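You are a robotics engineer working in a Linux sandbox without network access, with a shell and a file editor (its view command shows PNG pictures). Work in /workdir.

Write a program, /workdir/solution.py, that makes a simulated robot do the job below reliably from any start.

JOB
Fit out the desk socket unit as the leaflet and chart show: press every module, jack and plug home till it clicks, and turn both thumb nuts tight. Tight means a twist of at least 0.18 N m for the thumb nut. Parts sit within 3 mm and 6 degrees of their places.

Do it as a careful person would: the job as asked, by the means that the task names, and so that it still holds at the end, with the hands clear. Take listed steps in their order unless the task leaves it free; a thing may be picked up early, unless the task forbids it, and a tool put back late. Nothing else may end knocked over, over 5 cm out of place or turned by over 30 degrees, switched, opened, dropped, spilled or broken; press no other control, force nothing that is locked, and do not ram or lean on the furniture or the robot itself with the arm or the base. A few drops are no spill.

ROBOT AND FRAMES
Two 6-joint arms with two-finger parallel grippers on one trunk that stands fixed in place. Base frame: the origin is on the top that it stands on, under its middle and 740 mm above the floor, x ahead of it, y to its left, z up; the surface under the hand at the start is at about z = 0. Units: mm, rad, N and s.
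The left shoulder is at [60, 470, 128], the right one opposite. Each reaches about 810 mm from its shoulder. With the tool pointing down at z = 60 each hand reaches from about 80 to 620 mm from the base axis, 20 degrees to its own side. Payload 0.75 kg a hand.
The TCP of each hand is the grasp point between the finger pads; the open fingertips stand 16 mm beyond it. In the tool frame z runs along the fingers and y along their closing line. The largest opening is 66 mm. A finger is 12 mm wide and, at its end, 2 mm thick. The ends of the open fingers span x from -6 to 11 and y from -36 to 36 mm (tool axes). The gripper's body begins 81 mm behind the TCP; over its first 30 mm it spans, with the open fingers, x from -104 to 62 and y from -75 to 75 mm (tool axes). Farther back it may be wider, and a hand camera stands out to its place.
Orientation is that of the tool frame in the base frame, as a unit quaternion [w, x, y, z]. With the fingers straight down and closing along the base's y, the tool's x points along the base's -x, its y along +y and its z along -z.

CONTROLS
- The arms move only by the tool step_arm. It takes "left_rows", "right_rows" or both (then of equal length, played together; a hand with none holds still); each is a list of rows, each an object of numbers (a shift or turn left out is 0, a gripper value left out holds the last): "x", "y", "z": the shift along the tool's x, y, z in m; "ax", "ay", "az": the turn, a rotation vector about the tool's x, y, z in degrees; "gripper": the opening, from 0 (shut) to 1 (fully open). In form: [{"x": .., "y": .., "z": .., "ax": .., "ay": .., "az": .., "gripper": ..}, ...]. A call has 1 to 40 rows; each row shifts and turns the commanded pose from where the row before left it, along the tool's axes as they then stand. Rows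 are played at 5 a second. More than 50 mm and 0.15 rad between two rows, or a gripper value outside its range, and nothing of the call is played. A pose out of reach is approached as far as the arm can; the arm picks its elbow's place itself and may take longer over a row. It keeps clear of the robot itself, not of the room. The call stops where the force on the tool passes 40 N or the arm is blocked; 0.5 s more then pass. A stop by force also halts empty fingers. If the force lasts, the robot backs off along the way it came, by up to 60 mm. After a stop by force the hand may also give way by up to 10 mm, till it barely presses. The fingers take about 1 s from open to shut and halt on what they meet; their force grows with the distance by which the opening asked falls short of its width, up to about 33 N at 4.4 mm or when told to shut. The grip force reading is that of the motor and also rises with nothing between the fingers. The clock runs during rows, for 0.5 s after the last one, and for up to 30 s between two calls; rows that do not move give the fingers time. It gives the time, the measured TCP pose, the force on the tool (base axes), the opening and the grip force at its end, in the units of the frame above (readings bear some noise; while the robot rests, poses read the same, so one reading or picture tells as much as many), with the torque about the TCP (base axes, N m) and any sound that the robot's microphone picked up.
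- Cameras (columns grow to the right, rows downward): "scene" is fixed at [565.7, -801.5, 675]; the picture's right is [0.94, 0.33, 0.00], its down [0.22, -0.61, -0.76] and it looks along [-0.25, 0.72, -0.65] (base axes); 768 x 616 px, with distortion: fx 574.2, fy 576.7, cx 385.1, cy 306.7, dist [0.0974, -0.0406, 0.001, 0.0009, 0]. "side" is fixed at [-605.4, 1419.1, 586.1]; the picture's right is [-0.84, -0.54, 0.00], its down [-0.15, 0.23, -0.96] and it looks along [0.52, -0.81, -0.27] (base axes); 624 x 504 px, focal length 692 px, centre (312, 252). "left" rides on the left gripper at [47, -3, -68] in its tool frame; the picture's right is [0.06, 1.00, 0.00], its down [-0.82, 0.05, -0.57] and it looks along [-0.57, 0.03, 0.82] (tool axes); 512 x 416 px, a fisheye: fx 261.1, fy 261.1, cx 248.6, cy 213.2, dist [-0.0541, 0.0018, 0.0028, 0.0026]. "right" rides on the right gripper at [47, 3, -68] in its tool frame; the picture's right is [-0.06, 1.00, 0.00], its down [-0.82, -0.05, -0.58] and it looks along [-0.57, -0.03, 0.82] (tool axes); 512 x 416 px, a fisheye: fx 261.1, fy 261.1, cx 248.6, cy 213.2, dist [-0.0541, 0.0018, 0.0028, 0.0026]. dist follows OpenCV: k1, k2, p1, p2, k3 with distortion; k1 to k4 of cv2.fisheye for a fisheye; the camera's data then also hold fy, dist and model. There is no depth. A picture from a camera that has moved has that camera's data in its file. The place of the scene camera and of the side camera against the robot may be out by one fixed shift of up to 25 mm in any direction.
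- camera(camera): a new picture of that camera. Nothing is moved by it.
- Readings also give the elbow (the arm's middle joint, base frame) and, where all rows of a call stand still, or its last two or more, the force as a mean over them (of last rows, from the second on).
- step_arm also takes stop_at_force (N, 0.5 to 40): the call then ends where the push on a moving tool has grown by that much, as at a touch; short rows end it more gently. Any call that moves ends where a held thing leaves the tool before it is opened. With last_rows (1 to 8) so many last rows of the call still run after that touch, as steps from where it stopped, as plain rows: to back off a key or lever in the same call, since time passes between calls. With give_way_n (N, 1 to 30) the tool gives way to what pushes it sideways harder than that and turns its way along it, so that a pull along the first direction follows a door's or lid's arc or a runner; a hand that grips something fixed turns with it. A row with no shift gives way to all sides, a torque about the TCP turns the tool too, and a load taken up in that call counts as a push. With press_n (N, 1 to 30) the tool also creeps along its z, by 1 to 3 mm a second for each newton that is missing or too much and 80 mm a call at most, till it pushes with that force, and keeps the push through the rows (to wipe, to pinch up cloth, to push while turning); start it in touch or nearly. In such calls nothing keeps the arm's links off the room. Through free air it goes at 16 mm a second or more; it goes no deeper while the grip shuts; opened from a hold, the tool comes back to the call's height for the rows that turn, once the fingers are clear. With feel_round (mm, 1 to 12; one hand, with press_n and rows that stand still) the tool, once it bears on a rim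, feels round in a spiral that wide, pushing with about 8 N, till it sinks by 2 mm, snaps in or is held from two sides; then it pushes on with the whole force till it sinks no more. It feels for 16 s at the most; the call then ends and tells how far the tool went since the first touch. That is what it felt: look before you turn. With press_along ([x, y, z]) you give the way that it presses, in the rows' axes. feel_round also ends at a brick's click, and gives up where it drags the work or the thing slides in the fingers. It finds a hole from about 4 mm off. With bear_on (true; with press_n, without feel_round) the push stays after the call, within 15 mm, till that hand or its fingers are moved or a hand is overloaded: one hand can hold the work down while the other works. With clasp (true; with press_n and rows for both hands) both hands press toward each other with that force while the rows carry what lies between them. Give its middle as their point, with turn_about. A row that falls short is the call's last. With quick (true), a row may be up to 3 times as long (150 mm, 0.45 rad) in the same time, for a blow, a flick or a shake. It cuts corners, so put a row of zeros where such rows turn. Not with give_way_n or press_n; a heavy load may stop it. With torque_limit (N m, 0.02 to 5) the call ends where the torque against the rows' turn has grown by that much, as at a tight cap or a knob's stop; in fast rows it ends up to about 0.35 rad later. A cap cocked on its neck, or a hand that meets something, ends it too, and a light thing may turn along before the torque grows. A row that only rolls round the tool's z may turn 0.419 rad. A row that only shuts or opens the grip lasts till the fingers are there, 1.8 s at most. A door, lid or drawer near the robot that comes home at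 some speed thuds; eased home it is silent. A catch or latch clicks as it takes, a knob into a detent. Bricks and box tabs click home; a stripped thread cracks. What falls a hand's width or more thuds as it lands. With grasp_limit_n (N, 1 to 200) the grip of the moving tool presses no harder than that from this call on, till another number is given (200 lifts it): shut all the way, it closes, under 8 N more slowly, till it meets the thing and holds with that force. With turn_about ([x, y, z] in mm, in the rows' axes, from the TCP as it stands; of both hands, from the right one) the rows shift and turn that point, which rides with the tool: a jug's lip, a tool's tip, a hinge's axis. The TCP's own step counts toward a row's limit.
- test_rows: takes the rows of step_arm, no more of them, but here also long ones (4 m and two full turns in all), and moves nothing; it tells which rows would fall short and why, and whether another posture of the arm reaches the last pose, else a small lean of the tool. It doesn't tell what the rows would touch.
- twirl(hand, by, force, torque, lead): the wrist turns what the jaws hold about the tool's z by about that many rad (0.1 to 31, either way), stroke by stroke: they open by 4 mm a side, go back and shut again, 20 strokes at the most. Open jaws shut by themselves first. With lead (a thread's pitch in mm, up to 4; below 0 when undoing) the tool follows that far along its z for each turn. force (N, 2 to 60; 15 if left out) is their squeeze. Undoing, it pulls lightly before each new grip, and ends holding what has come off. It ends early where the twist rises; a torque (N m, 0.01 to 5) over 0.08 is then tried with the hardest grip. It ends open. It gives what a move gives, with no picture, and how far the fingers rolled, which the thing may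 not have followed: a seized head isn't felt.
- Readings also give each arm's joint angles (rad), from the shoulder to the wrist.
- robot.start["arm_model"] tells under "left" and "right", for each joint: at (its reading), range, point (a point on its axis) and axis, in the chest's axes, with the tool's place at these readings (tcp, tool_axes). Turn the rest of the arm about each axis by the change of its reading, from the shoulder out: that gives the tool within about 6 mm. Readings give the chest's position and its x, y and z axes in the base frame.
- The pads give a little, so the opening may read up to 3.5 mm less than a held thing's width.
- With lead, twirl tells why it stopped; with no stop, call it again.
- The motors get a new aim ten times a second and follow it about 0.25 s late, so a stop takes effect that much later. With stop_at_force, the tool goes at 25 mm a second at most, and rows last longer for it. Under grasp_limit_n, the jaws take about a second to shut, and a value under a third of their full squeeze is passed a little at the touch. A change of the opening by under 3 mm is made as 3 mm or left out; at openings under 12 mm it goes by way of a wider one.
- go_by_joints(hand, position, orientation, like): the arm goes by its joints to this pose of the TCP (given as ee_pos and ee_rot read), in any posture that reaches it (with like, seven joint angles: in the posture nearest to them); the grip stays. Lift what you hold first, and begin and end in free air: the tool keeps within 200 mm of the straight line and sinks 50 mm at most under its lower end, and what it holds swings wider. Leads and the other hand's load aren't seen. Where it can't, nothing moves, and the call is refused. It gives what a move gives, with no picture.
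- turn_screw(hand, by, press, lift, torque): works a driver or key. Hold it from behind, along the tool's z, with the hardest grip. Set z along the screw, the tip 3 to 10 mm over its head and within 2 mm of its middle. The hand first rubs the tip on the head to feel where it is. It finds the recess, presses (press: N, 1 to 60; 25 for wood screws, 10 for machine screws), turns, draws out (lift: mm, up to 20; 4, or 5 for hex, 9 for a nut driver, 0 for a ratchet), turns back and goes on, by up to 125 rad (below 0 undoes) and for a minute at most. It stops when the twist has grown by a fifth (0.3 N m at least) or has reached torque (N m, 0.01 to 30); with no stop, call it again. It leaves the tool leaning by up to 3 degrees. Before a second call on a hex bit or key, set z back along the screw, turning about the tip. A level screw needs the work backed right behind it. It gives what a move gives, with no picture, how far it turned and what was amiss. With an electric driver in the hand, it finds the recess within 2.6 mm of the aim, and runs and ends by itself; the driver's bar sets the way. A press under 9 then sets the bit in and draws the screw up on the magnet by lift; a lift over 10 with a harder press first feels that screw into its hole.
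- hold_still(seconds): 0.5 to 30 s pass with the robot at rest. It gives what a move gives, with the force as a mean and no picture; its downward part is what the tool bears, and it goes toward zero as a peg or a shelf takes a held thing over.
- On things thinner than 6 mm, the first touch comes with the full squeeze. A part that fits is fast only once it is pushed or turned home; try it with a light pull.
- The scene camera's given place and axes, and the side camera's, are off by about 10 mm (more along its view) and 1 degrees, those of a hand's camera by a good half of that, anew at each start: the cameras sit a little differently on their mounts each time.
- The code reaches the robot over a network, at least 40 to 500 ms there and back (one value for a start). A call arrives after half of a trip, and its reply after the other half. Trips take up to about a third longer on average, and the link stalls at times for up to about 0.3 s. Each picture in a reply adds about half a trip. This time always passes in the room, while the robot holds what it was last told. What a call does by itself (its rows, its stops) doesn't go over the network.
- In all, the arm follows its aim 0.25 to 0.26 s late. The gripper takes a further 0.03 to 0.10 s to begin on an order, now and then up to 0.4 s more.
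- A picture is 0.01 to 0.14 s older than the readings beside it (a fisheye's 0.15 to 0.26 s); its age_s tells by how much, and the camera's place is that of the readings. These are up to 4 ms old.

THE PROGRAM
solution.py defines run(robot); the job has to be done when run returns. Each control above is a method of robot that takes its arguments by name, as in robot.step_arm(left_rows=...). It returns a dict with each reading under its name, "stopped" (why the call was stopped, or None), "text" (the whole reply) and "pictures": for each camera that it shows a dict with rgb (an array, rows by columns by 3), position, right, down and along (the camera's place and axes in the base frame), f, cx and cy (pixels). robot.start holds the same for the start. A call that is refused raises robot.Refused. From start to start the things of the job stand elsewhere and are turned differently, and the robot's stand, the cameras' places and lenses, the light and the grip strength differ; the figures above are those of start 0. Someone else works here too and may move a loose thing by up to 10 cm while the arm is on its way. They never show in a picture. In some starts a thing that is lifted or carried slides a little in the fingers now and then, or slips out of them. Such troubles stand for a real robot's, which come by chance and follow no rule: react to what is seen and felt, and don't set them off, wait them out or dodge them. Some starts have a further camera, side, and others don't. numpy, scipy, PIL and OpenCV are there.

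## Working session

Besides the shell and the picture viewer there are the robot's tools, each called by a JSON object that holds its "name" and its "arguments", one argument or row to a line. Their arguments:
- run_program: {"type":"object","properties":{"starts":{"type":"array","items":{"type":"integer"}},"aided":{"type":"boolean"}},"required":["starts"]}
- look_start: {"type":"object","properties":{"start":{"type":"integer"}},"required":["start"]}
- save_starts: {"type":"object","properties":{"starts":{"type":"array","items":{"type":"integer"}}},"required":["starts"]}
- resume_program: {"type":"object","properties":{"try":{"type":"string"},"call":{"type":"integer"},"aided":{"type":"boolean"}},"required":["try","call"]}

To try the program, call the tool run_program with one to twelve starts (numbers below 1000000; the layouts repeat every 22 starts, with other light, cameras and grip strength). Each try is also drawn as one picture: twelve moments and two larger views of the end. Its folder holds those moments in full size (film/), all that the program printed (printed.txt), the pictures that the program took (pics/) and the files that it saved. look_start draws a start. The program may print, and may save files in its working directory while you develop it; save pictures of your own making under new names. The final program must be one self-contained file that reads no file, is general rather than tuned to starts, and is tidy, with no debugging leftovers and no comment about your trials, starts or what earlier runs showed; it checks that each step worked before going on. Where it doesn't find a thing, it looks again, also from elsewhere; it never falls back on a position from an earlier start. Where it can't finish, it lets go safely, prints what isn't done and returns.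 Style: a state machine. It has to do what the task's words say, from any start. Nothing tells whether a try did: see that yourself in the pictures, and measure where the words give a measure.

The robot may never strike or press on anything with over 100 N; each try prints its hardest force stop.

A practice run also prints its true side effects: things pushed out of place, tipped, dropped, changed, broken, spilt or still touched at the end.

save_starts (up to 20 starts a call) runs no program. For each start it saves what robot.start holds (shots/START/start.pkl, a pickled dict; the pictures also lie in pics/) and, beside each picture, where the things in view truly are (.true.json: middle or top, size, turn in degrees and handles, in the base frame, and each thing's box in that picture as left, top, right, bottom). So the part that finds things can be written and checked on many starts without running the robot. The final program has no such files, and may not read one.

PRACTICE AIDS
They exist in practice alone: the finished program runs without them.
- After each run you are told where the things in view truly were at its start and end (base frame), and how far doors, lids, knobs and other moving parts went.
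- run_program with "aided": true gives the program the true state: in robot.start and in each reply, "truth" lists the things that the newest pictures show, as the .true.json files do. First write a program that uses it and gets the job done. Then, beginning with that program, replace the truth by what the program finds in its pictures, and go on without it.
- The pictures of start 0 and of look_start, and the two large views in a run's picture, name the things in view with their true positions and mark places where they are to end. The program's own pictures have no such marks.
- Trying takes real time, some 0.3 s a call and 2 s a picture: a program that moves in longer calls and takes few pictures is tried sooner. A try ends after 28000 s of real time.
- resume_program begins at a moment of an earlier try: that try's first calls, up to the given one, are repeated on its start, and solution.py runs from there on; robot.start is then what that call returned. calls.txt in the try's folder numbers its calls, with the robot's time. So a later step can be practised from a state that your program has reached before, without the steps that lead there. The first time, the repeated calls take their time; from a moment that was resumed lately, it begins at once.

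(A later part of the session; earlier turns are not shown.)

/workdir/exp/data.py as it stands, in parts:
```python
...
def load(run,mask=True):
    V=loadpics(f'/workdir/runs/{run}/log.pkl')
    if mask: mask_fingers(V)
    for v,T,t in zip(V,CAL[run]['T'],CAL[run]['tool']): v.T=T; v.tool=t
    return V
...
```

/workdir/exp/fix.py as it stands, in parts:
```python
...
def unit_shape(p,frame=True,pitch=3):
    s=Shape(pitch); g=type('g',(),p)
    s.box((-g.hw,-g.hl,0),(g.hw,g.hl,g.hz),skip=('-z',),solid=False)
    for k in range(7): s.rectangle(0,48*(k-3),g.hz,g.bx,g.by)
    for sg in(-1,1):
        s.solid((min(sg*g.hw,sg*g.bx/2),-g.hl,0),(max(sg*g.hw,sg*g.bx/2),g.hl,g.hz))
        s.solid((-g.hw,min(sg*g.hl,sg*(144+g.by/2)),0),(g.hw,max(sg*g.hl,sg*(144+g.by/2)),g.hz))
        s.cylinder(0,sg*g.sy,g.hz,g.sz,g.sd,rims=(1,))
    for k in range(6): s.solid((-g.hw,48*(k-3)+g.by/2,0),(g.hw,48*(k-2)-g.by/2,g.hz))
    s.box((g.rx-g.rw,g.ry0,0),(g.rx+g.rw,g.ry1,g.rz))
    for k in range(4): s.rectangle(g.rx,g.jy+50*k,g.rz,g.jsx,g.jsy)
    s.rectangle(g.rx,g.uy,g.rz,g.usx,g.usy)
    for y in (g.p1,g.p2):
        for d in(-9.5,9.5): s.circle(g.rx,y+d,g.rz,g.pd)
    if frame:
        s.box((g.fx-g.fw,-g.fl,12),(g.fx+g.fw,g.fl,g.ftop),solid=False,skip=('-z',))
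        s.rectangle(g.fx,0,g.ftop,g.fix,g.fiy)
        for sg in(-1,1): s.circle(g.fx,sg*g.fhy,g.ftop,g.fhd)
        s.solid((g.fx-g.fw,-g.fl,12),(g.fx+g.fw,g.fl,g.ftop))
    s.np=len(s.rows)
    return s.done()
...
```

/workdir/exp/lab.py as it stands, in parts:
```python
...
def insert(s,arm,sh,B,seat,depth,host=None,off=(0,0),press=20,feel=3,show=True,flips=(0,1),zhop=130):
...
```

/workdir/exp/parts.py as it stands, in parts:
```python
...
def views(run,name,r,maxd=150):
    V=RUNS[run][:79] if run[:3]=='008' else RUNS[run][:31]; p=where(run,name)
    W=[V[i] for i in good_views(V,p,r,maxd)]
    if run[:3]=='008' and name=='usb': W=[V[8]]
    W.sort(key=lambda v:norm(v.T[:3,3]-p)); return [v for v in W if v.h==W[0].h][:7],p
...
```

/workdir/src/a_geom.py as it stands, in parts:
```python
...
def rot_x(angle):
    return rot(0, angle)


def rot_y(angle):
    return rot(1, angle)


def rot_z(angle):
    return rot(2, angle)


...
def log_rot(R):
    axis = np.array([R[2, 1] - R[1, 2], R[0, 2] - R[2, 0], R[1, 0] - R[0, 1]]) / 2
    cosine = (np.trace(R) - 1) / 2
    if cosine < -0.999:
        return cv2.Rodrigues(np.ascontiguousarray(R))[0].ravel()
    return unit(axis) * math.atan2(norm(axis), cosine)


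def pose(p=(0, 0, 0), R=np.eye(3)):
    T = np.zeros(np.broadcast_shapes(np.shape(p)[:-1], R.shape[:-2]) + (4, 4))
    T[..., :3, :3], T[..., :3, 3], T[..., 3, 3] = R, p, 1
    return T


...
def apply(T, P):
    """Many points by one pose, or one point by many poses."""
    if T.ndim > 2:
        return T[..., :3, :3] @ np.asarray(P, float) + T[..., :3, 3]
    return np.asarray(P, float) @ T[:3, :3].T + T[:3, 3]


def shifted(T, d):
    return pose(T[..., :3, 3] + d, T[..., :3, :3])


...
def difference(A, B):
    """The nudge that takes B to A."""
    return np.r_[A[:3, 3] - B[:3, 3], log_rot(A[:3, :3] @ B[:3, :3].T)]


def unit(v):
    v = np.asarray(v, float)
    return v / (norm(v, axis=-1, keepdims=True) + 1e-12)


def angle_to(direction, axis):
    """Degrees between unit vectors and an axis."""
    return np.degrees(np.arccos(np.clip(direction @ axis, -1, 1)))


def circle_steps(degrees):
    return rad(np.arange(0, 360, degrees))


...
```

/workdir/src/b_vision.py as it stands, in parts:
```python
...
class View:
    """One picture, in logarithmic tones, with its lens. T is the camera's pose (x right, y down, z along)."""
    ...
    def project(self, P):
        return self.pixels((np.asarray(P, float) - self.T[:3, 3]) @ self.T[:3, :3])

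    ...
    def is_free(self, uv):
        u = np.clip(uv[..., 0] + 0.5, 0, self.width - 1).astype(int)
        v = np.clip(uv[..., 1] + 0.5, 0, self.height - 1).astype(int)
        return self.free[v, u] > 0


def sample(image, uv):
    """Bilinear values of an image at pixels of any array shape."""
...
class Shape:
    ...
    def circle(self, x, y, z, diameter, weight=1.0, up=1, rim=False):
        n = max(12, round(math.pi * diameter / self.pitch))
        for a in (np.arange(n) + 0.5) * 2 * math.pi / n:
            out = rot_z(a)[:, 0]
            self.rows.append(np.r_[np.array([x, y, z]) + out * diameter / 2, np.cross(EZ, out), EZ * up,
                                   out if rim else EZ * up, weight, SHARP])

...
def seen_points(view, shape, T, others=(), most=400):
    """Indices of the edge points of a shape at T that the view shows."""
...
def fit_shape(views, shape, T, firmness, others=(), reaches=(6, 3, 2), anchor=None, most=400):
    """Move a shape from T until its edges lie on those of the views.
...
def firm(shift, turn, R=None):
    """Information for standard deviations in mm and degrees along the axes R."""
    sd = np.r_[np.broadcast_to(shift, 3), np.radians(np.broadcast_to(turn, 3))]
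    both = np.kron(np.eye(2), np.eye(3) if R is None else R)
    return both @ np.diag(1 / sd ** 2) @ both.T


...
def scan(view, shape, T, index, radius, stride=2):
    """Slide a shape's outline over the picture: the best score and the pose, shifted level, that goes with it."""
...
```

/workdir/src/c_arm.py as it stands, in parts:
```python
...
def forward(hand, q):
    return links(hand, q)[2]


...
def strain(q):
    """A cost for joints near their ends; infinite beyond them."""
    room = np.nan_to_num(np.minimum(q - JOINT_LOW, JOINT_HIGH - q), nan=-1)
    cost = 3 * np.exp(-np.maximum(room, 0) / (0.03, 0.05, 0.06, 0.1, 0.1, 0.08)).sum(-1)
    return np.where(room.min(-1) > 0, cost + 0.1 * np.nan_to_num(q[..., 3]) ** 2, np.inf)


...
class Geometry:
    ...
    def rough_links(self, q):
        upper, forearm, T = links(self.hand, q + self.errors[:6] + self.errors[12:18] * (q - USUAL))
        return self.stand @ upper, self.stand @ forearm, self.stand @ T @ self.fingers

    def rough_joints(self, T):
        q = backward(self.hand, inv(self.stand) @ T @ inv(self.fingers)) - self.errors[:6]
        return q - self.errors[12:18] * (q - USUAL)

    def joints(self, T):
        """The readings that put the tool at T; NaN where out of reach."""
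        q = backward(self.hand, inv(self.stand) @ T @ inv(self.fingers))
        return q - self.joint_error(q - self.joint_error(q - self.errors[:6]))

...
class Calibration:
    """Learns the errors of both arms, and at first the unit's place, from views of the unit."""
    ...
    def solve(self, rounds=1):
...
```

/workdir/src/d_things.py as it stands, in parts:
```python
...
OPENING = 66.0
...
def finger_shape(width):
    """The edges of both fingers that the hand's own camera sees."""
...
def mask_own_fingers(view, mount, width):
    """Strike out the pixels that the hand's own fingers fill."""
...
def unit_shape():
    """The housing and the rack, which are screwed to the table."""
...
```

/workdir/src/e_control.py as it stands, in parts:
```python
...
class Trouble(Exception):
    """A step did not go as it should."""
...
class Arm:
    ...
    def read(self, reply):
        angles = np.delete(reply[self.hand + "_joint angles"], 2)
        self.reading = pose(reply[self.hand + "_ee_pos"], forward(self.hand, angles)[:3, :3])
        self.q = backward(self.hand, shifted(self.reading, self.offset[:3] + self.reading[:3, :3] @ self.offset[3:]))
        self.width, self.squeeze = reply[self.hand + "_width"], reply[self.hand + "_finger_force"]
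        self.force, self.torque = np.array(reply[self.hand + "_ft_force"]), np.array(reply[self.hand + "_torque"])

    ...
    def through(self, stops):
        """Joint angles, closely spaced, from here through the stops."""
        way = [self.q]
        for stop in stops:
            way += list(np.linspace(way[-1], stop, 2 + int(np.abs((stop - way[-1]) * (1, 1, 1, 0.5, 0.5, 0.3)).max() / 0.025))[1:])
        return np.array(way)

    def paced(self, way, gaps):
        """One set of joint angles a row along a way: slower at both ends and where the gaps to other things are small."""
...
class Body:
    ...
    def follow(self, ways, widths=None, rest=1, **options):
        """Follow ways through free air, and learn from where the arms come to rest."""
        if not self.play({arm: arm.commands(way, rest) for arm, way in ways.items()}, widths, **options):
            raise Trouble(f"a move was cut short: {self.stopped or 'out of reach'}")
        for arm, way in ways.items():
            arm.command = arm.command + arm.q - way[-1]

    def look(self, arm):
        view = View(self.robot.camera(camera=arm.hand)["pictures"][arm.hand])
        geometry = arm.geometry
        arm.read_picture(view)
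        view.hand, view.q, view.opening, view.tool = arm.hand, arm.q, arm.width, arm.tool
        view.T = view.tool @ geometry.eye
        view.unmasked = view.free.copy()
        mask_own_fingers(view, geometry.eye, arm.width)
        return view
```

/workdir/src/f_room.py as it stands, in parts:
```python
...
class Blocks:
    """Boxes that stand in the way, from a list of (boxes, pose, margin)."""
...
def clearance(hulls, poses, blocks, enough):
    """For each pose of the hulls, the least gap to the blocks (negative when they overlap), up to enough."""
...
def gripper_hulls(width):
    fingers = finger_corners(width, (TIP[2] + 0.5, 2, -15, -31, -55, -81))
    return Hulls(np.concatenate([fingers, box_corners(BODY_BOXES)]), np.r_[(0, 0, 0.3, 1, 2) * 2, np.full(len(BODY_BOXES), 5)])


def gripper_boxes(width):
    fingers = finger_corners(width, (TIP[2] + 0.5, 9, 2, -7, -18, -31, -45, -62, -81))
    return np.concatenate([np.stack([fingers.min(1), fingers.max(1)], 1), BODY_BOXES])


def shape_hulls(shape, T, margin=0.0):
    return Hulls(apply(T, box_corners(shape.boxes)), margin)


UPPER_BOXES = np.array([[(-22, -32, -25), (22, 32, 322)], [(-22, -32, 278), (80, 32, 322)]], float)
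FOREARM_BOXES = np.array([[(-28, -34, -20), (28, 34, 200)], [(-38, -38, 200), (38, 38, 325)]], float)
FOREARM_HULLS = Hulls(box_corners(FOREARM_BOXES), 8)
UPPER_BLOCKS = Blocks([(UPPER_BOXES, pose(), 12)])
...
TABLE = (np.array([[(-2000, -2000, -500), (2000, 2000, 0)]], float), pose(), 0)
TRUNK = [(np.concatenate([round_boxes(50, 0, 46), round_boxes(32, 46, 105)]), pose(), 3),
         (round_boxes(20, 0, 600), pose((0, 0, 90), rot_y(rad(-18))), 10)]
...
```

```bash
cd /workdir; cat >> src/f_room.py <<'EOF'


class Room:
    """What is known of the table: the unit, the furniture round it and the things of the job."""

    def __init__(self, things):
        self.unit, self.things = pose((320, 0, 0)), things
        self.furniture = []
        self.unexplored = [(np.array([[(-50, -620, 0), (700, 620, 88)], [(480, -450, 0), (700, 480, 130)],
                                      [(530, -450, 0), (700, 480, 210)]], float), pose(), 0)]

    def shapes(self, without=()):
        """(shape, pose) of everything whose place is known, but for what the hands hold."""
        return [(UNIT, self.unit)] + self.furniture + [(t.shape, t.pose) for t in self.things if t.pose is not None and t not in without]

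    def blocks(self, without=(), more=()):
        return Blocks([TABLE] + TRUNK + self.unexplored + [(shape.boxes, T, 0) for shape, T in self.shapes(without)] + list(more))
EOF
cat >> src/d_things.py <<'EOF'


UNIT = unit_shape()
EOF
cat > src/g_move.py <<'EOF'


# ---------------------------------------------------------------- getting about

ROOMY = 24


def park_pose(hand):
    return pose((270, 420 * SIDE[hand], 220), DOWN)


def arm_gaps(arm, q, hulls, blocks, enough=ROOMY):
    """The clearance of the hand and the forearm at each of many joint angles."""
    upper, forearm, tool = arm.geometry.rough_links(q)
    return np.minimum.reduce([clearance(hulls, tool, blocks, enough), clearance(FOREARM_HULLS, forearm, blocks, enough),
                              clearance(hulls, inv(upper) @ tool, UPPER_BLOCKS, enough)])


class Mover(Body):
    """Moves the arms round what is known of the room."""

    def __init__(self, robot, room):
        super().__init__(robot)
        self.room = room

    def other(self, arm):
        return next(a for a in self.arms.values() if a is not arm)

    def hulls(self, arm, width=None):
        hulls = gripper_hulls(arm.width)
        if width is not None and abs(width - arm.width) > 3:
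            hulls += gripper_hulls(width)
        return hulls + shape_hulls(arm.load.shape, arm.grasp, 1.0) if arm.load else hulls

    def blocks(self, arm, without=()):
        """All that is in an arm's way, the other arm too."""
        other = self.other(arm)
        upper, forearm, _ = other.geometry.rough_links(other.q)
        more = [(UPPER_BOXES, upper, 10), (FOREARM_BOXES, forearm, 10), (gripper_boxes(other.width), other.tool, 3)]
        if other.load:
            more.append((other.load.shape.boxes, other.tool @ other.grasp, 0))
        return self.room.blocks(without, more)

    def routes(self, arm, goal):
        """Ways to the goal, from the direct one to those that go high and round."""
        def rise(T, height):
            lift = height - T[2, 3]
            stops = arm.geometry.rough_joints(shifted(T, np.outer(np.arange(1, 5) / 4, EZ * max(lift, 0))))
            return list(stops[np.isfinite(strain(stops))]) if lift > 0 else []

        def withdrawal(T):
            stop = arm.geometry.rough_joints(T @ pose((0, 0, -45)))
            return ([stop], T @ pose((0, 0, -45))) if np.isfinite(strain(stop)) else ([], T)

        here, there, end = arm.tool, goal, arm.joints(goal)
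        yield [end]
        for height in (90, 125, 170, 230):
            yield rise(here, height) + rise(there, height)[::-1] + [end]
        (out, here), (into, there) = withdrawal(here), withdrawal(there)
        middles = [[]] + [[arm.joints(pose((x, y * SIDE[arm.hand], 260), DOWN))] for x, y in ((300, 200), (300, 420), (230, 100))]
        for middle, height in itertools.product(middles, (150, 240)):
            yield out + rise(here, height) + middle + rise(there, height)[::-1] + into + [end]

    def route(self, arm, goal, width=None):
        """The rows' joint angles for the first way that is clear, or else for the clearest."""
        hulls, blocks, best = self.hulls(arm, width), self.blocks(arm), (-np.inf, None, None)
        for stops in self.routes(arm, goal):
            way = arm.through(stops)
            gaps = arm_gaps(arm, way, hulls, blocks)
            along = np.r_[0, np.cumsum(norm(np.diff(forward(arm.hand, way)[:, :3, 3], axis=0), axis=1))]
            wanted = np.minimum(15, np.minimum(gaps[0] + 0.12 * along, gaps[-1] + 0.12 * (along[-1] - along)) - 1)
            merit = (gaps - wanted).min()
            if merit > best[0]:
                best = merit, way, gaps
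            if merit >= 0:
                break
        _, way, gaps = best
        if gaps.min() < min(gaps[0] - 2, gaps[-1] - 2, 3):
            raise Trouble("no clear way")
        return arm.paced(way, gaps)

    def travel(self, arm, goal, width=None):
        self.follow({arm: self.route(arm, goal, width)}, None if width is None else {arm: width})

    def park(self, arm):
        if norm(arm.tool[:3, 3] - park_pose(arm.hand)[:3, 3]) > 40:
            self.travel(arm, park_pose(arm.hand))

    def vantage(self, arm, target, distance, taken=(), slant_cost=1.0):
        """A tool pose from which the hand's camera sees a point well, unlike the camera places already taken, and its cost."""
        slants = [(0, 0)] + [(rad(slant), azimuth) for slant in (15, 30, 45) for azimuth in circle_steps(30)]
        R = np.concatenate([rot_z(azimuth) @ rot_y(slant) @ DOWN @ rot_z(circle_steps(30)) for slant, azimuth in slants])
        places = target - R[:, :, 2] * distance
        tools = pose(places, R @ rot_x(rad(-10))) @ inv(arm.geometry.eye)
        q = arm.geometry.rough_joints(tools)
        cost = strain(q) + slant_cost * (angle_to(R[:, :, 2], -EZ) / 25) ** 2 + 0.1 * np.nan_to_num(np.abs(q - arm.q)).sum(1)
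        for place in taken:
            cost += 4 * np.exp(-(angle_to(-R[:, :, 2], unit(place - target)) / 25) ** 2)
        best = np.argsort(cost)[:80]
        best = best[np.isfinite(cost[best])]
        best = best[arm_gaps(arm, q[best], self.hulls(arm, OPENING), self.room.blocks()) > 12]
        return (tools[best[0]], cost[best[0]]) if len(best) else (None, np.inf)
EOF
cat > src/h_survey.py <<'EOF'


# ---------------------------------------------------------------- getting to know the arms and the table

CALIBRATION_POSES = (((-55, 70, 190), 0, 0), ((-15, 140, 150), -80, 0), ((-15, 120, 150), 60, 10), ((-95, 40, 135), -30, -18),
                     ((20, 170, 135), 20, 15), ((-60, -10, 150), -130, -15), ((-20, 60, 125), -10, -5), ((-30, -40, 160), -45, -30))
SURVEY_POINTS = ((250, 40), (430, 40), (440, 250), (440, 470), (260, 470), (250, 260), (90, 290), (100, 100))


def search(view, shape, T, reach, turn, others=()):
    """Find a large shape that is up to reach (mm) and turn (degrees) from T."""
    index = seen_points(view, shape, T, others, most=160)
    if len(index) < 30:
        return Fit(T)
    middle, steps = apply(T, shape.points[index]).mean(0), np.arange(-(reach // 15), reach // 15 + 1) * 15
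    found = [scan(view, shape, pose(middle + (dx, dy, 0), rot_z(rad(a))) @ pose(-middle) @ T, index, 10)
             for a in np.arange(-turn, turn + 1, 3) for dx in steps for dy in steps]
    starts = []
    for _, start in sorted(found, key=lambda f: -f[0]):
        if len(starts) < 4 + reach // 15 and all(norm(apply(start @ inv(T), middle) - apply(s @ inv(T), middle)) > 5 for s in starts):
            starts.append(start)
    return max((fit_shape([view], shape, start, firm(30, 6), others, reaches=(10, 7, 5, 3, 2)) for start in starts), key=lambda f: f.score)


def see_fingers(views, geometry):
    """The camera's pose against the fingers, from views with the same opening."""
    fingers, kept = finger_shape(views[0].opening), [(v.T, v.free) for v in views]
    for view in views:
        view.T, view.free = geometry.mount, view.unmasked
    fit = max((fit_shape(views, fingers, pose(shift), firm(4, 0.6), reaches=(9, 5, 3, 2), anchor=pose())
               for shift in ((0, 0, 0), (0, 0, 3), (0, 0, -3), (2, 0, 0), (-2, 0, 0), (0, 2, 0), (0, -2, 0))), key=lambda f: f.score)
    for view, (T, free) in zip(views, kept):
        view.T, view.free = T, free
    return inv(fit.T) @ geometry.mount, fit.score
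EOF
cat > exp/lib.py <<'EOF'
import glob,pickle,time,sys,os,re
for _f in sorted(glob.glob('/workdir/src/[a-y]_*.py')): exec(compile(open(_f).read(),_f,'exec'))
np.set_printoptions(suppress=True,linewidth=200,precision=2)
def tool(p,yaw=0,tilt=0,roll=0): return pose(p,rot_z(rad(yaw))@rot_y(rad(tilt))@rot_x(rad(roll))@DOWN)
def bgr(v): return np.clip(24*np.expm1(v.tone[:,:,::-1]/TONES),0,255).astype(np.uint8)
def overlay(v,items,s=2,box=None,gamma=1.0,rot=False,mask=False):
    im=bgr(v)
    if gamma!=1: im=(255*(im/255.)**gamma).astype(np.uint8)
    if mask: im[cv2.morphologyEx(v.free,cv2.MORPH_GRADIENT,np.ones((2,2),np.uint8))>0]=(255,0,0)
    x0,y0=0,0
    if box is not None:
        x0,y0,x1,y1=[int(b) for b in box]; im=cv2.copyMakeBorder(im,600,600,600,600,0)[y0+600:y1+600,x0+600:x1+600]
    im=cv2.resize(im,None,fx=s,fy=s,interpolation=cv2.INTER_CUBIC if s>1 else cv2.INTER_AREA)
    for k,(sh,T) in enumerate(items):
        idx=seen_points(v,sh,T,[it for j,it in enumerate(items) if j!=k],most=5000) if hasattr(sh,'n1') else slice(None)
        for u in (v.project(apply(T,sh.points[idx]))-(x0,y0)+0.5)*s-0.5:
            cv2.circle(im,(int(u[0]*16),int(u[1]*16)),10 if s<4 else 14,[(0,255,0),(255,0,255),(0,255,255),(255,255,0)][k%4],-1,cv2.LINE_AA,4)
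    return cv2.rotate(im,cv2.ROTATE_180) if rot else im
def zoom(v,p,r,items=(),size=300,gamma=.6,**kw):
    c=np.clip(v.project(p),-200,700); k=norm(v.project(p+v.T[:3,0]*r)-v.project(p)); k=min(max(int(k),8),250)
    return cv2.resize(overlay(v,list(items),size/2/k,(int(c[0])-k,int(c[1])-k,int(c[0])+k,int(c[1])+k),gamma=gamma,rot=True,**kw),(size,size))
def label(im,t):
    for k,l in enumerate(t.split('\n')):
        cv2.putText(im,l,(2,11+12*k),0,.4,(0,0,0),3); cv2.putText(im,l,(2,11+12*k),0,.4,(255,255,255),1)
    return im
def mont(ims,n,out):
    H=max(i.shape[0] for i in ims); W=max(i.shape[1] for i in ims)
    ims=[cv2.copyMakeBorder(i,0,H-i.shape[0],0,W-i.shape[1],0) for i in ims]
    while len(ims)%n: ims.append(np.zeros_like(ims[0]))
    cv2.imwrite(out,np.vstack([np.hstack(ims[i:i+n]) for i in range(0,len(ims),n)]))
def extra(text): return ' | '.join(l for l in text.split('\n') if l.strip() and not re.match(r'(t:|stops so far|left_|right_|chest|(left|right) joints allow)',l))
def pack(v): return (cv2.imencode('.png',v.tone)[1],{k:x for k,x in v.__dict__.items() if k not in('tone','free','unmasked','maps')})
def unpack(e):
    v=View.__new__(View); v.__dict__.update(e[1]); v.tone=cv2.imdecode(e[0],1)
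    v.free=np.zeros(v.tone.shape[:2],np.uint8); v.free[3:-3,3:-3]=1
    y,x=np.ogrid[:v.height,:v.width]; v.free[np.hypot(x-v.centre[0],y-v.centre[1])>262]=0; v.unmasked=v.free.copy()
    if hasattr(v,'tool'): mask_own_fingers(v,inv(v.tool)@v.T,v.opening)
    return v
def rectify(v,z,xr,yr,s=1):
    X,Y=np.meshgrid(np.arange(xr[1],xr[0],-1/s),np.arange(yr[1],yr[0],-1/s),indexing='ij'); uv=v.project(np.stack([X,Y,X*0+z],-1))
    return (sample(bgr(v),uv)*v.is_free(uv)[...,None]).astype(np.uint8)
EOF
cat > solution.py <<'EOF'
import sys; sys.path.insert(0,'/workdir/exp')
from lib import *
def run(robot):
    room=Room([]); m=Mover(robot,room); out=open('log.txt','w'); views=[]
    p=lambda *a: print('%.0f %.1f'%(m.time,time.process_time()),*a,file=out,flush=True)
    cal=Calibration({h:a.geometry for h,a in m.arms.items()},room.unit)
    try:
        for arm in m.arms.values(): m.park(arm)
        for n,(hand,arm) in enumerate(m.arms.items()):
            g=SIDE[hand]; own=[]
            for k,(place,yaw,tilt) in enumerate(CALIBRATION_POSES):
                T=pose(room.unit[:3,3]+np.multiply(place,(1,g,1)),rot_z(rad(g*yaw))@rot_x(rad(g*tilt*(k==7)))@rot_y(rad(tilt*(k!=7)))@DOWN)
                if not np.isfinite(strain(arm.geometry.rough_joints(T))): p('skip',k); continue
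                m.travel(arm,T,OPENING); v=m.look(arm); f=search(v,UNIT,room.unit,(105,60)[n] if not own else 30 if len(own)<3 else 15,6); del v.maps
                v.tag='cal'; own.append(v); views.append(v); d=difference(f.T,room.unit)
                p(hand,k,'%.2f'%f.score,d[:3],np.degrees(d[3:]))
                if f.score>.5: cal.add(v,f); cal.solve(3); room.unit=cal.unit
            eye,score=see_fingers(own[:3],arm.geometry); arm.geometry.eye=eye; cal.solve(1); p('fingers %.2f'%score,arm.geometry.fingers[:3,3],np.degrees(log_rot(arm.geometry.fingers[:3,:3])))
            for x,y in SURVEY_POINTS:
                T,c=m.vantage(arm,np.array([x,y*g,0.]),235)
                if T is None: p('none',x,y); continue
                m.travel(arm,T,OPENING); v=m.look(arm); v.tag='survey'; views.append(v)
                f=fit_shape([v],UNIT,room.unit,firm(3,.7)); d=difference(f.T,room.unit); p(hand,x,y,'cost %.1f %.2f %d'%(c,f.score,f.seen),d[:3],np.degrees(d[3:]))
                if f.score>.5 and f.seen>60: cal.add(v,f); cal.solve(1); room.unit=cal.unit
            m.park(arm)
        p('unit',room.unit[:3,3])
    finally:
        pickle.dump(dict(views=[pack(v) for v in views],cal=cal),open('survey.pkl','wb'))
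EOF
cat > /tmp/a.py <<'EOF'
import sys; sys.path.insert(0,'/workdir/exp')
from lib import *
class R: start=pickle.load(open('/workdir/shots/0/start.pkl','rb'))
room=Room([]); m=Mover(R,room)
for u in ((345,-65,0),(295,35,0)):
  room.unit=pose(u)
  for hand,arm in m.arms.items():
    g=SIDE[hand]
    for k,(place,yaw,tilt) in enumerate(CALIBRATION_POSES):
        T=pose(room.unit[:3,3]+np.multiply(place,(1,g,1)),rot_z(rad(g*yaw))@rot_x(rad(g*tilt*(k==7)))@rot_y(rad(tilt*(k!=7)))@DOWN); q=arm.geometry.rough_joints(T)
        print(hand,k,q,'%.1f'%strain(q), arm_gaps(arm,q[None],m.hulls(arm),room.blocks()) if np.isfinite(strain(q)) else '')
arm=m.arms['left']
for x,y in SURVEY_POINTS:
    t=time.time(); T,c=m.vantage(arm,np.array([x,y,0.]),235); print(x,y,'%.1f'%c,T[:3,3],T[:3,2],arm.geometry.joints(T),'%.3f'%(time.time()-t))
EOF
python /tmp/a.py
```

```text
left 0 [ 1.11  0.62  0.77 -0.    1.75  1.11] 0.1 [24.]
left 1 [ 0.97  0.43  1.23 -0.    1.48 -0.43] 0.0 [24.]
left 2 [0.93 0.44 1.22 0.16 1.41 1.96] 0.0 [24.]
left 3 [ 1.28  0.46  1.26 -0.23  1.2   0.82] 0.9 [24.]
left 4 [0.78 0.5  1.18 0.24 1.57 1.11] 0.0 [24.]
left 5 [1.1 nan nan nan nan nan] inf 
left 6 [ 1.09  0.67  0.91 -0.07  1.51  0.92] 0.0 [21.39]
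left 7 [ 1. nan nan nan nan nan] inf 
right 0 [ 0.97  0.16  1.49 -0.    1.49  0.97] 0.0 [24.]
right 1 [ 0.78  0.09  1.72  0.    1.33 -0.62] 0.0 [24.]
right 2 [0.73 0.11 1.7  0.18 1.29 1.73] 0.0 [24.]
right 3 [ 1.18  0.06  1.85 -0.23  1.    0.76] 0.0 [24.]
right 4 [0.55 0.23 1.61 0.21 1.47 0.86] 0.0 [24.]
right 5 [ 0.97  0.35  1.38  0.26  1.35 -1.35] 0.0 [24.]
right 6 [ 0.94  0.25  1.59 -0.06  1.24  0.79] 0.0 [21.39]
right 7 [0.85 0.5  1.16 0.53 1.45 0.01] 0.0 [24.]
left 0 [ 1.11  0.16  1.49 -0.    1.49  1.11] 0.0 [24.]
left 1 [ 0.93  0.06  1.76 -0.    1.32 -0.47] 0.0 [24.]
left 2 [0.88 0.07 1.76 0.17 1.26 1.87] 0.0 [24.]
left 3 [ 1.34  0.1   1.79 -0.26  1.04  0.92] inf 
left 4 [0.68 0.15 1.72 0.23 1.42 0.98] 0.0 [24.]
left 5 [ 1.1   0.35  1.38  0.25  1.32 -1.22] 0.0 [24.]
left 6 [ 1.08  0.25  1.59 -0.07  1.25  0.93] 0.0 [21.39]
left 7 [0.97 0.48 1.21 0.52 1.38 0.11] 0.0 [24.]
right 0 [ 1.18  0.4   1.15 -0.    1.6   1.18] 0.0 [24.]
right 1 [ 1.03  0.25  1.51  0.    1.39 -0.37] 0.0 [24.]
right 2 [0.98 0.25 1.51 0.16 1.31 1.99] 0.0 [24.]
right 3 [ 1.37  0.32  1.49 -0.26  1.14  0.94] inf 
right 4 [0.81 0.3  1.5  0.24 1.45 1.11] 0.0 [24.]
right 5 [ 1.16  0.6   0.97  0.24  1.46 -1.12] 0.0 [24.]
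right 6 [ 1.15  0.46  1.26 -0.07  1.37  0.99] 0.0 [21.39]
right 7 [1.04 0.76 0.72 0.5  1.53 0.27] 0.1 [24.]
250 40 0.2 [261.13  47.72 151.91] [-0.37 -0.21 -0.9 ] [0.94 0.4  1.33 0.44 1.47 1.35] 0.007
430 40 0.3 [428.88  53.5  151.91] [-0.   -0.43 -0.9 ] [0.73 0.5  1.17 0.35 1.19 2.16] 0.007
440 250 0.3 [434.22 237.75 151.91] [ 0.22  0.37 -0.9 ] [ 0.75  0.34  1.43 -0.43  1.49 -1.35] 0.007
440 470 0.4 [432.28 481.13 151.91] [ 0.21 -0.37 -0.9 ] [-0.25 -0.01  1.91  0.47  1.16  1.61] 0.006
260 470 0.3 [273.5  471.12 151.91] [-0.43  0.   -0.9 ] [-0.   -0.14  2.06 -0.    1.67 -0.06] 0.006
250 260 0.1 [263.5  261.12 151.91] [-0.43  0.   -0.9 ] [0.63 0.04 1.85 0.25 1.62 0.53] 0.007
90 290 0.2 [102.25 284.22 151.91] [-0.37  0.22 -0.9 ] [ 1.1  -0.28  2.19  0.23  1.61  0.48] 0.010
100 100 0.3 [113.5  101.12 151.91] [-0.43  0.   -0.9 ] [1.21 0.16 1.69 0.41 1.47 1.07] 0.008
```

```bash
cd /workdir; python - <<'EOF'
p='/workdir/src/g_move.py'; s=open(p).read()
s=s.replace('''        for place in taken:
            cost += 4 * np.exp(-(angle_to(-R[:, :, 2], unit(place - target)) / 25) ** 2)
''','''        for view in taken:
            cost += 3 * np.exp(-(angle_to(-R[:, :, 2], unit(view.T[:3, 3] - target)) / 25) ** 2)
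            cost += 2 * np.exp(-(np.nan_to_num((q - view.q) * (1, 1, 1, 1.5, 1.5, 0.8)) ** 2).sum(1)) * (view.hand == arm.hand)
''').replace("unlike the camera places already taken","unlike the views already taken")
open(p,'w').write(s)
p='/workdir/src/h_survey.py'; s=open(p).read()
a=s.index('CALIBRATION_POSES'); b=s.index('SURVEY_POINTS')
s=s[:a]+'''CALIBRATION_SIGHTS = ((-30, 150, 200), (-40, 60, 190), (-20, 170, 190), (-50, 0, 200), (-10, -40, 190), (-70, 120, 190))
'''+s[b:]
open(p,'w').write(s)
p='/workdir/solution.py'; s=open(p).read()
a=s.index('            for k,(place'); b=s.index('                m.travel(arm,T,OPENING); v=m.look(arm); f=search')
s=s[:a]+'''            for k in range(7):
                if k==0: T=pose((270,70*g,200),DOWN)
                else:
                    x,y,d=CALIBRATION_SIGHTS[k-1]; T,c=m.vantage(arm,apply(room.unit,(x,y*g,30)),d,own,.3)
                    if T is None: p('skip',k); continue
'''+s[b:]
s=s.replace("p(hand,k,'%.2f'%f.score,","p(hand,k,'%.2f'%f.score,arm.q,")
open(p,'w').write(s)
EOF
cat > /tmp/a.py <<'EOF'
import sys; sys.path.insert(0,'/workdir/exp')
from lib import *
from types import SimpleNamespace as NS
class R: start=pickle.load(open('/workdir/shots/0/start.pkl','rb'))
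room=Room([]); m=Mover(R,room)
for u in ((345,-65,0),(295,35,0)):
    room.unit=pose(u); arm=m.arms['left']; own=[]; g=1
    for k in range(7):
        if k==0: T=pose((270,70*g,200),DOWN)
        else: x,y,d=CALIBRATION_SIGHTS[k-1]; T,c=m.vantage(arm,apply(room.unit,(x,y*g,30)),d,own,.3)
        t=time.time(); n=len(m.route(arm,T)); t=time.time()-t
        arm.q=arm.joints(T); own.append(NS(q=arm.q,hand='left',T=T@arm.geometry.eye)); print(arm.q,T[:3,3],own[-1].T[:3,2],n,'%.3f'%t)
EOF
python /tmp/a.py
```

```text
[ 1.09  0.32  1.23 -0.    1.59  1.09] [270.  70. 200.] [ 0.58  0.03 -0.82] 15 0.065Traceback (most recent call last):
  File "/tmp/a.py", line 11, in <module>
    t=time.time(); n=len(m.route(arm,T)); t=time.time()-t
                         ~~~~~~~^^^^^^^
  File "/workdir/src/g_move.py", line 79, in route
    raise Trouble("no clear way")
lib.Trouble: no clear way
```

```bash
cd /workdir; sed -i "s/^for u in/m.arms['right'].q=m.arms['right'].joints(park_pose('right'))\nfor u in/" /tmp/a.py; python /tmp/a.py
```

```text
[ 1.09  0.32  1.23 -0.    1.59  1.09] [270.  70. 200.] [ 0.58  0.03 -0.82] 8 0.004
[ 1.03  0.37  1.34 -0.18  1.42 -1.63] [330.47  92.64 146.42] [-0.37 -0.21 -0.91] 23 0.003
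[1.   0.63 0.95 0.22 1.44 2.53] [317.92 -15.83 136.44] [-0.12  0.39 -0.91] 35 0.003
[0.8  0.16 1.73 0.26 1.19 0.07] [309.78 146.81 128.15] [ 0.39 -0.5  -0.78] 20 0.003
[ 1.22  0.39  1.39 -0.1   0.85  2.72] [263.66 -51.5  142.64] [ 0.25  0.17 -0.95] 24 0.003
[ 1.09  0.77  0.74  0.01  1.25 -2.59] [346.94 -85.26 135.27] [-0.37 -0.04 -0.93] 43 0.004
[ 1.23 -0.04  2.11 -0.51  0.47 -2.66] [243.68  79.76 130.1 ] [ 0.14  0.02 -0.99] 8 0.004
[ 1.09  0.32  1.23 -0.    1.59  1.09] [270.  70. 200.] [ 0.58  0.03 -0.82] 36 0.003
[ 0.99  0.04  1.81 -0.16  1.38 -1.12] [274.58 199.35 146.42] [-0.21 -0.37 -0.91] 19 0.003
[ 1.03  0.42  1.32  0.04  1.48 -2.7 ] [290.61  73.15 129.34] [-0.56  0.32 -0.77] 15 0.003
[ 0.8  -0.26  2.21  0.2   1.01  0.6 ] [240.91 233.6  128.15] [ 0.58 -0.24 -0.78] 31 0.003
[ 1.22  0.66  0.88 -0.03  1.68  2.73] [243.88 -11.77 138.  ] [-0.    0.64 -0.77] 15 0.004
[ 1.03  0.79  0.67  0.07  1.72 -2.16] [326.77  -6.12 129.34] [-0.64 -0.   -0.77] 39 0.004
[ 1.23 -0.19  2.14 -0.06  0.94  1.66] [181.18 162.72 128.15] [ 0.62  0.09 -0.78] 31 0.004
```

{"name": "run_program", "arguments": {
  "starts": [1,5],
  "aided": true
}}

```text
start 1: the program ran to its end; ended at 152 s after 64 calls; force stops 0; side effects: none; picture: runs/025_start1/film.png
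truly, at the start (base frame, mm): top frame middle [445.0, -15.0, 17.0], turned -90.0 degrees; switch module middle [256.0, -467.0, 24.0], turned -109.0 degrees; socket module middle [293.0, 339.0, 21.0], turned 134.0 degrees; socket module middle [353.0, -508.0, 21.0], turned -53.0 degrees; charging module middle [428.0, 439.0, 21.0], turned 77.0 degrees; jack carrier middle [276.0, -346.0, 21.0], turned -108.0 degrees; jack carrier middle [327.0, 461.0, 21.0], turned 166.0 degrees; blank module middle [423.0, 232.0, 21.0], turned -6.0 degrees; network jack middle [178.0, 63.0, 9.0], turned 136.0 degrees; video jack middle [277.0, -36.0, 9.0], turned 76.0 degrees; network jack middle [273.0, 150.0, 9.0], turned 83.0 degrees; audio jack middle [118.0, 223.0, 9.0], turned -25.0 degrees; memory stick middle [235.0, 5.0, 40.0], turned -90.0 degrees; receiver dongle middle [347.0, -101.0, 8.0], turned 92.0 degrees; video dongle middle [235.0, -95.0, 50.0], turned -90.0 degrees; phone charger middle [432.0, -380.0, 12.0], turned 113.0 degrees
truly, at the end (base frame, mm): top frame middle [445.0, -15.0, 17.0], turned -90.0 degrees; switch module middle [256.0, -467.0, 24.0], turned -109.0 degrees; socket module middle [293.0, 339.0, 21.0], turned 134.0 degrees; socket module middle [353.0, -508.0, 21.0], turned -53.0 degrees; charging module middle [428.0, 439.0, 21.0], turned 77.0 degrees; jack carrier middle [276.0, -346.0, 21.0], turned -108.0 degrees; jack carrier middle [327.0, 461.0, 21.0], turned 166.0 degrees; blank module middle [423.0, 232.0, 21.0], turned -6.0 degrees; network jack middle [178.0, 63.0, 9.0], turned 136.0 degrees; video jack middle [277.0, -36.0, 9.0], turned 76.0 degrees; network jack middle [273.0, 150.0, 9.0], turned 83.0 degrees; audio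 jack middle [118.0, 223.0, 9.0], turned -25.0 degrees; memory stick middle [235.0, 5.0, 40.0], turned -90.0 degrees; receiver dongle middle [347.0, -101.0, 8.0], turned 92.0 degrees; video dongle middle [235.0, -95.0, 50.0], turned -90.0 degrees; phone charger middle [432.0, -380.0, 12.0], turned 113.0 degrees

start 5: the program ran to its end; ended at 149 s after 65 calls; force stops 0; side effects: none; picture: runs/025_start5/film.png
truly, at the start (base frame, mm): top frame middle [395.0, 35.0, 17.0], turned -90.0 degrees; switch module middle [107.0, -59.0, 24.0], turned -38.0 degrees; socket module middle [13.0, 163.0, 21.0], turned 82.0 degrees; socket module middle [409.0, -355.0, 21.0], turned -34.0 degrees; charging module middle [395.0, 394.0, 21.0], turned 170.0 degrees; jack carrier middle [119.0, -283.0, 21.0], turned 68.0 degrees; jack carrier middle [293.0, 310.0, 21.0], turned -118.0 degrees; blank module middle [388.0, 300.0, 21.0], turned 1.0 degrees; network jack middle [442.0, 82.0, 9.0], turned 88.0 degrees; video jack middle [52.0, 67.0, 9.0], turned 55.0 degrees; network jack middle [120.0, 168.0, 9.0], turned 24.0 degrees; audio jack middle [286.0, 78.0, 13.0], turned -178.0 degrees; memory stick middle [185.0, 55.0, 40.0], turned -90.0 degrees; receiver dongle middle [159.0, 338.0, 4.0], turned 138.0 degrees; video dongle middle [185.0, -45.0, 50.0], turned -90.0 degrees; phone charger middle [344.0, -300.0, 12.0], turned -179.0 degrees
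truly, at the end (base frame, mm): top frame middle [395.0, 35.0, 17.0], turned -90.0 degrees; switch module middle [107.0, -59.0, 24.0], turned -38.0 degrees; socket module middle [13.0, 163.0, 21.0], turned 82.0 degrees; socket module middle [409.0, -355.0, 21.0], turned -34.0 degrees; charging module middle [395.0, 394.0, 21.0], turned 170.0 degrees; jack carrier middle [119.0, -283.0, 21.0], turned 68.0 degrees; jack carrier middle [293.0, 310.0, 21.0], turned -118.0 degrees; blank module middle [388.0, 300.0, 21.0], turned 1.0 degrees; network jack middle [442.0, 82.0, 9.0], turned 88.0 degrees; video jack middle [52.0, 67.0, 9.0], turned 55.0 degrees; network jack middle [120.0, 168.0, 9.0], turned 24.0 degrees; audio jack middle [286.0, 78.0, 13.0], turned -178.0 degrees; memory stick middle [185.0, 55.0, 40.0], turned -90.0 degrees; receiver dongle middle [159.0, 338.0, 4.0], turned 138.0 degrees; video dongle middle [185.0, -45.0, 50.0], turned -90.0 degrees; phone charger middle [344.0, -300.0, 12.0], turned -179.0 degrees
```

```bash
cd /workdir; cut -c1-150 runs/025_start1/log.txt; cat > /tmp/a.py <<'EOF'
import sys; sys.path.insert(0,'/workdir/exp')
from lib import *
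d=pickle.load(open('/workdir/runs/025_start5/survey.pkl','rb')); V=[unpack(e) for e in d['views']]
mont([label(overlay(v,[],.55,gamma=.7),str(i)) for i,v in enumerate(V) if v.tag=='survey'],4,'/workdir/v/a.png')
EOF
python /tmp/a.py
```

```text
11 1.4 left 0 0.66 [1.08 0.32 1.21 0.   1.6  1.09] [ 32.43 -15.07  -3.55] [ 0.44 -0.22  1.25]
18 1.7 left 1 0.67 [ 0.95  0.41  1.31 -0.16  1.63 -1.23] [-4.7   0.83  0.38] [-0.08 -1.08 -0.13]
23 2.0 left 2 0.68 [ 1.    0.68  0.88  0.02  1.64 -2.73] [-1.87  1.66 -0.33] [ 0.29 -0.05 -0.06]
29 2.1 left 3 0.54 [ 1.01  0.01  1.95 -0.26  1.06 -0.43] [ 0.11  0.15 -0.92] [0.24 0.15 0.03]
37 2.4 left 4 0.61 [ 1.16  0.49  1.17 -0.04  1.22  2.66] [-0.55 -0.05 -0.3 ] [ 0.1   0.18 -0.  ]
40 2.6 left 5 0.66 [0.88 0.75 0.82 0.46 1.38 2.43] [-0.55 -0.68  0.51] [0.19 0.14 0.06]
45 2.9 left 6 0.56 [1.02 0.03 1.92 0.14 0.98 0.86] [0.51 0.38 0.87] [ 0.09 -0.73  0.07]
45 3.1 fingers 0.64 [ 1.99  0.8  -0.28] [ 0.01 -0.35  0.26]
51 3.2 left 250 40 cost 0.2 0.69 596 [ 0.27  0.22 -0.79] [0.13 0.17 0.01]
54 3.2 left 430 40 cost 0.5 0.74 580 [-0.17 -0.33 -0.06] [-0.12  0.19  0.05]
58 3.3 left 440 250 cost 0.2 0.68 555 [-1.3  -1.28 -1.18] [-0.08  0.17  0.06]
62 3.4 left 440 470 cost 0.1 0.61 120 [ 1.29 -0.26  0.16] [-0.08  0.35  0.3 ]
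66 3.4 left 260 470 cost 0.3 0.00 0 [0. 0. 0.] [0. 0. 0.]
70 3.5 left 250 260 cost 0.2 0.72 535 [-0.2   0.21 -0.6 ] [0.15 0.13 0.05]
73 3.6 left 90 290 cost 0.1 0.63 288 [-0.1  -0.74  0.73] [-0.05 -0.04 -0.04]
77 3.6 left 100 100 cost 0.3 0.68 524 [-0.85 -0.23  1.5 ] [-0.23  0.12 -0.17]
85 4.1 right 0 0.72 [ 1.09  0.32  1.22 -0.    1.59  1.09] [ 10.36  -5.64 -10.25] [-1.78  0.42  3.06]
91 4.5 right 1 0.75 [ 0.88  0.35  1.41 -0.17  1.6  -1.32] [-10.16   4.05  -1.59] [ 0.11 -0.55  0.03]
97 4.8 right 2 0.70 [ 1.11  0.67  0.94 -0.22  1.7  -2.72] [ 0.27 -0.99  0.7 ] [ 0.13 -0.23  0.23]
103 5.1 right 3 0.64 [ 0.93 -0.05  2.03 -0.25  1.06 -0.58] [3.05 0.91 0.34] [-0.23  0.03 -0.18]
111 5.4 right 4 0.71 [ 1.25  0.59  1.05 -0.25  1.45  2.68] [0.19 0.25 0.02] [ 0.01 -0.05  0.05]
114 5.7 right 5 0.73 [0.9  0.76 0.79 0.35 1.49 2.4 ] [-0.19  0.75  0.2 ] [-0.12 -0.09  0.05]
118 6.0 right 6 0.66 [ 0.89 -0.22  2.31  0.39  0.52  2.01] [0.13 0.05 0.27] [-0.11 -0.2  -0.04]
118 6.3 fingers 0.75 [-0.05 -0.2   0.84] [ 0.22 -0.34  1.05]
122 6.3 right 250 40 cost 0.2 0.74 596 [ 0.3  -0.08  0.2 ] [-0.14 -0.06 -0.01]
125 6.4 right 430 40 cost 0.3 0.78 583 [ 0.38 -0.24 -0.35] [-0.14 -0.07  0.04]
129 6.5 right 440 250 cost 0.5 0.67 345 [-0.64 -0.46 -0.89] [-0.33 -0.07  0.06]
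133 6.5 right 440 470 cost 0.2 0.73 119 [-0.63 -0.05  0.57] [ 0.09 -0.29  0.16]
137 6.6 right 260 470 cost 0.3 0.00 0 [0. 0. 0.] [0. 0. 0.]
141 6.6 right 250 260 cost 0.2 0.80 540 [ 0.67 -0.16  1.1 ] [ 0.03 -0.37 -0.03]
144 6.7 right 90 290 cost 0.2 0.77 290 [-0.88  0.19  0.66] [0.17 0.1  0.14]
147 6.8 right 100 100 cost 0.3 0.83 561 [-0.46 -0.16  0.74] [-0.02 -0.03  0.04]
152 6.8 unit [346.9  -13.64   0.  ]
```

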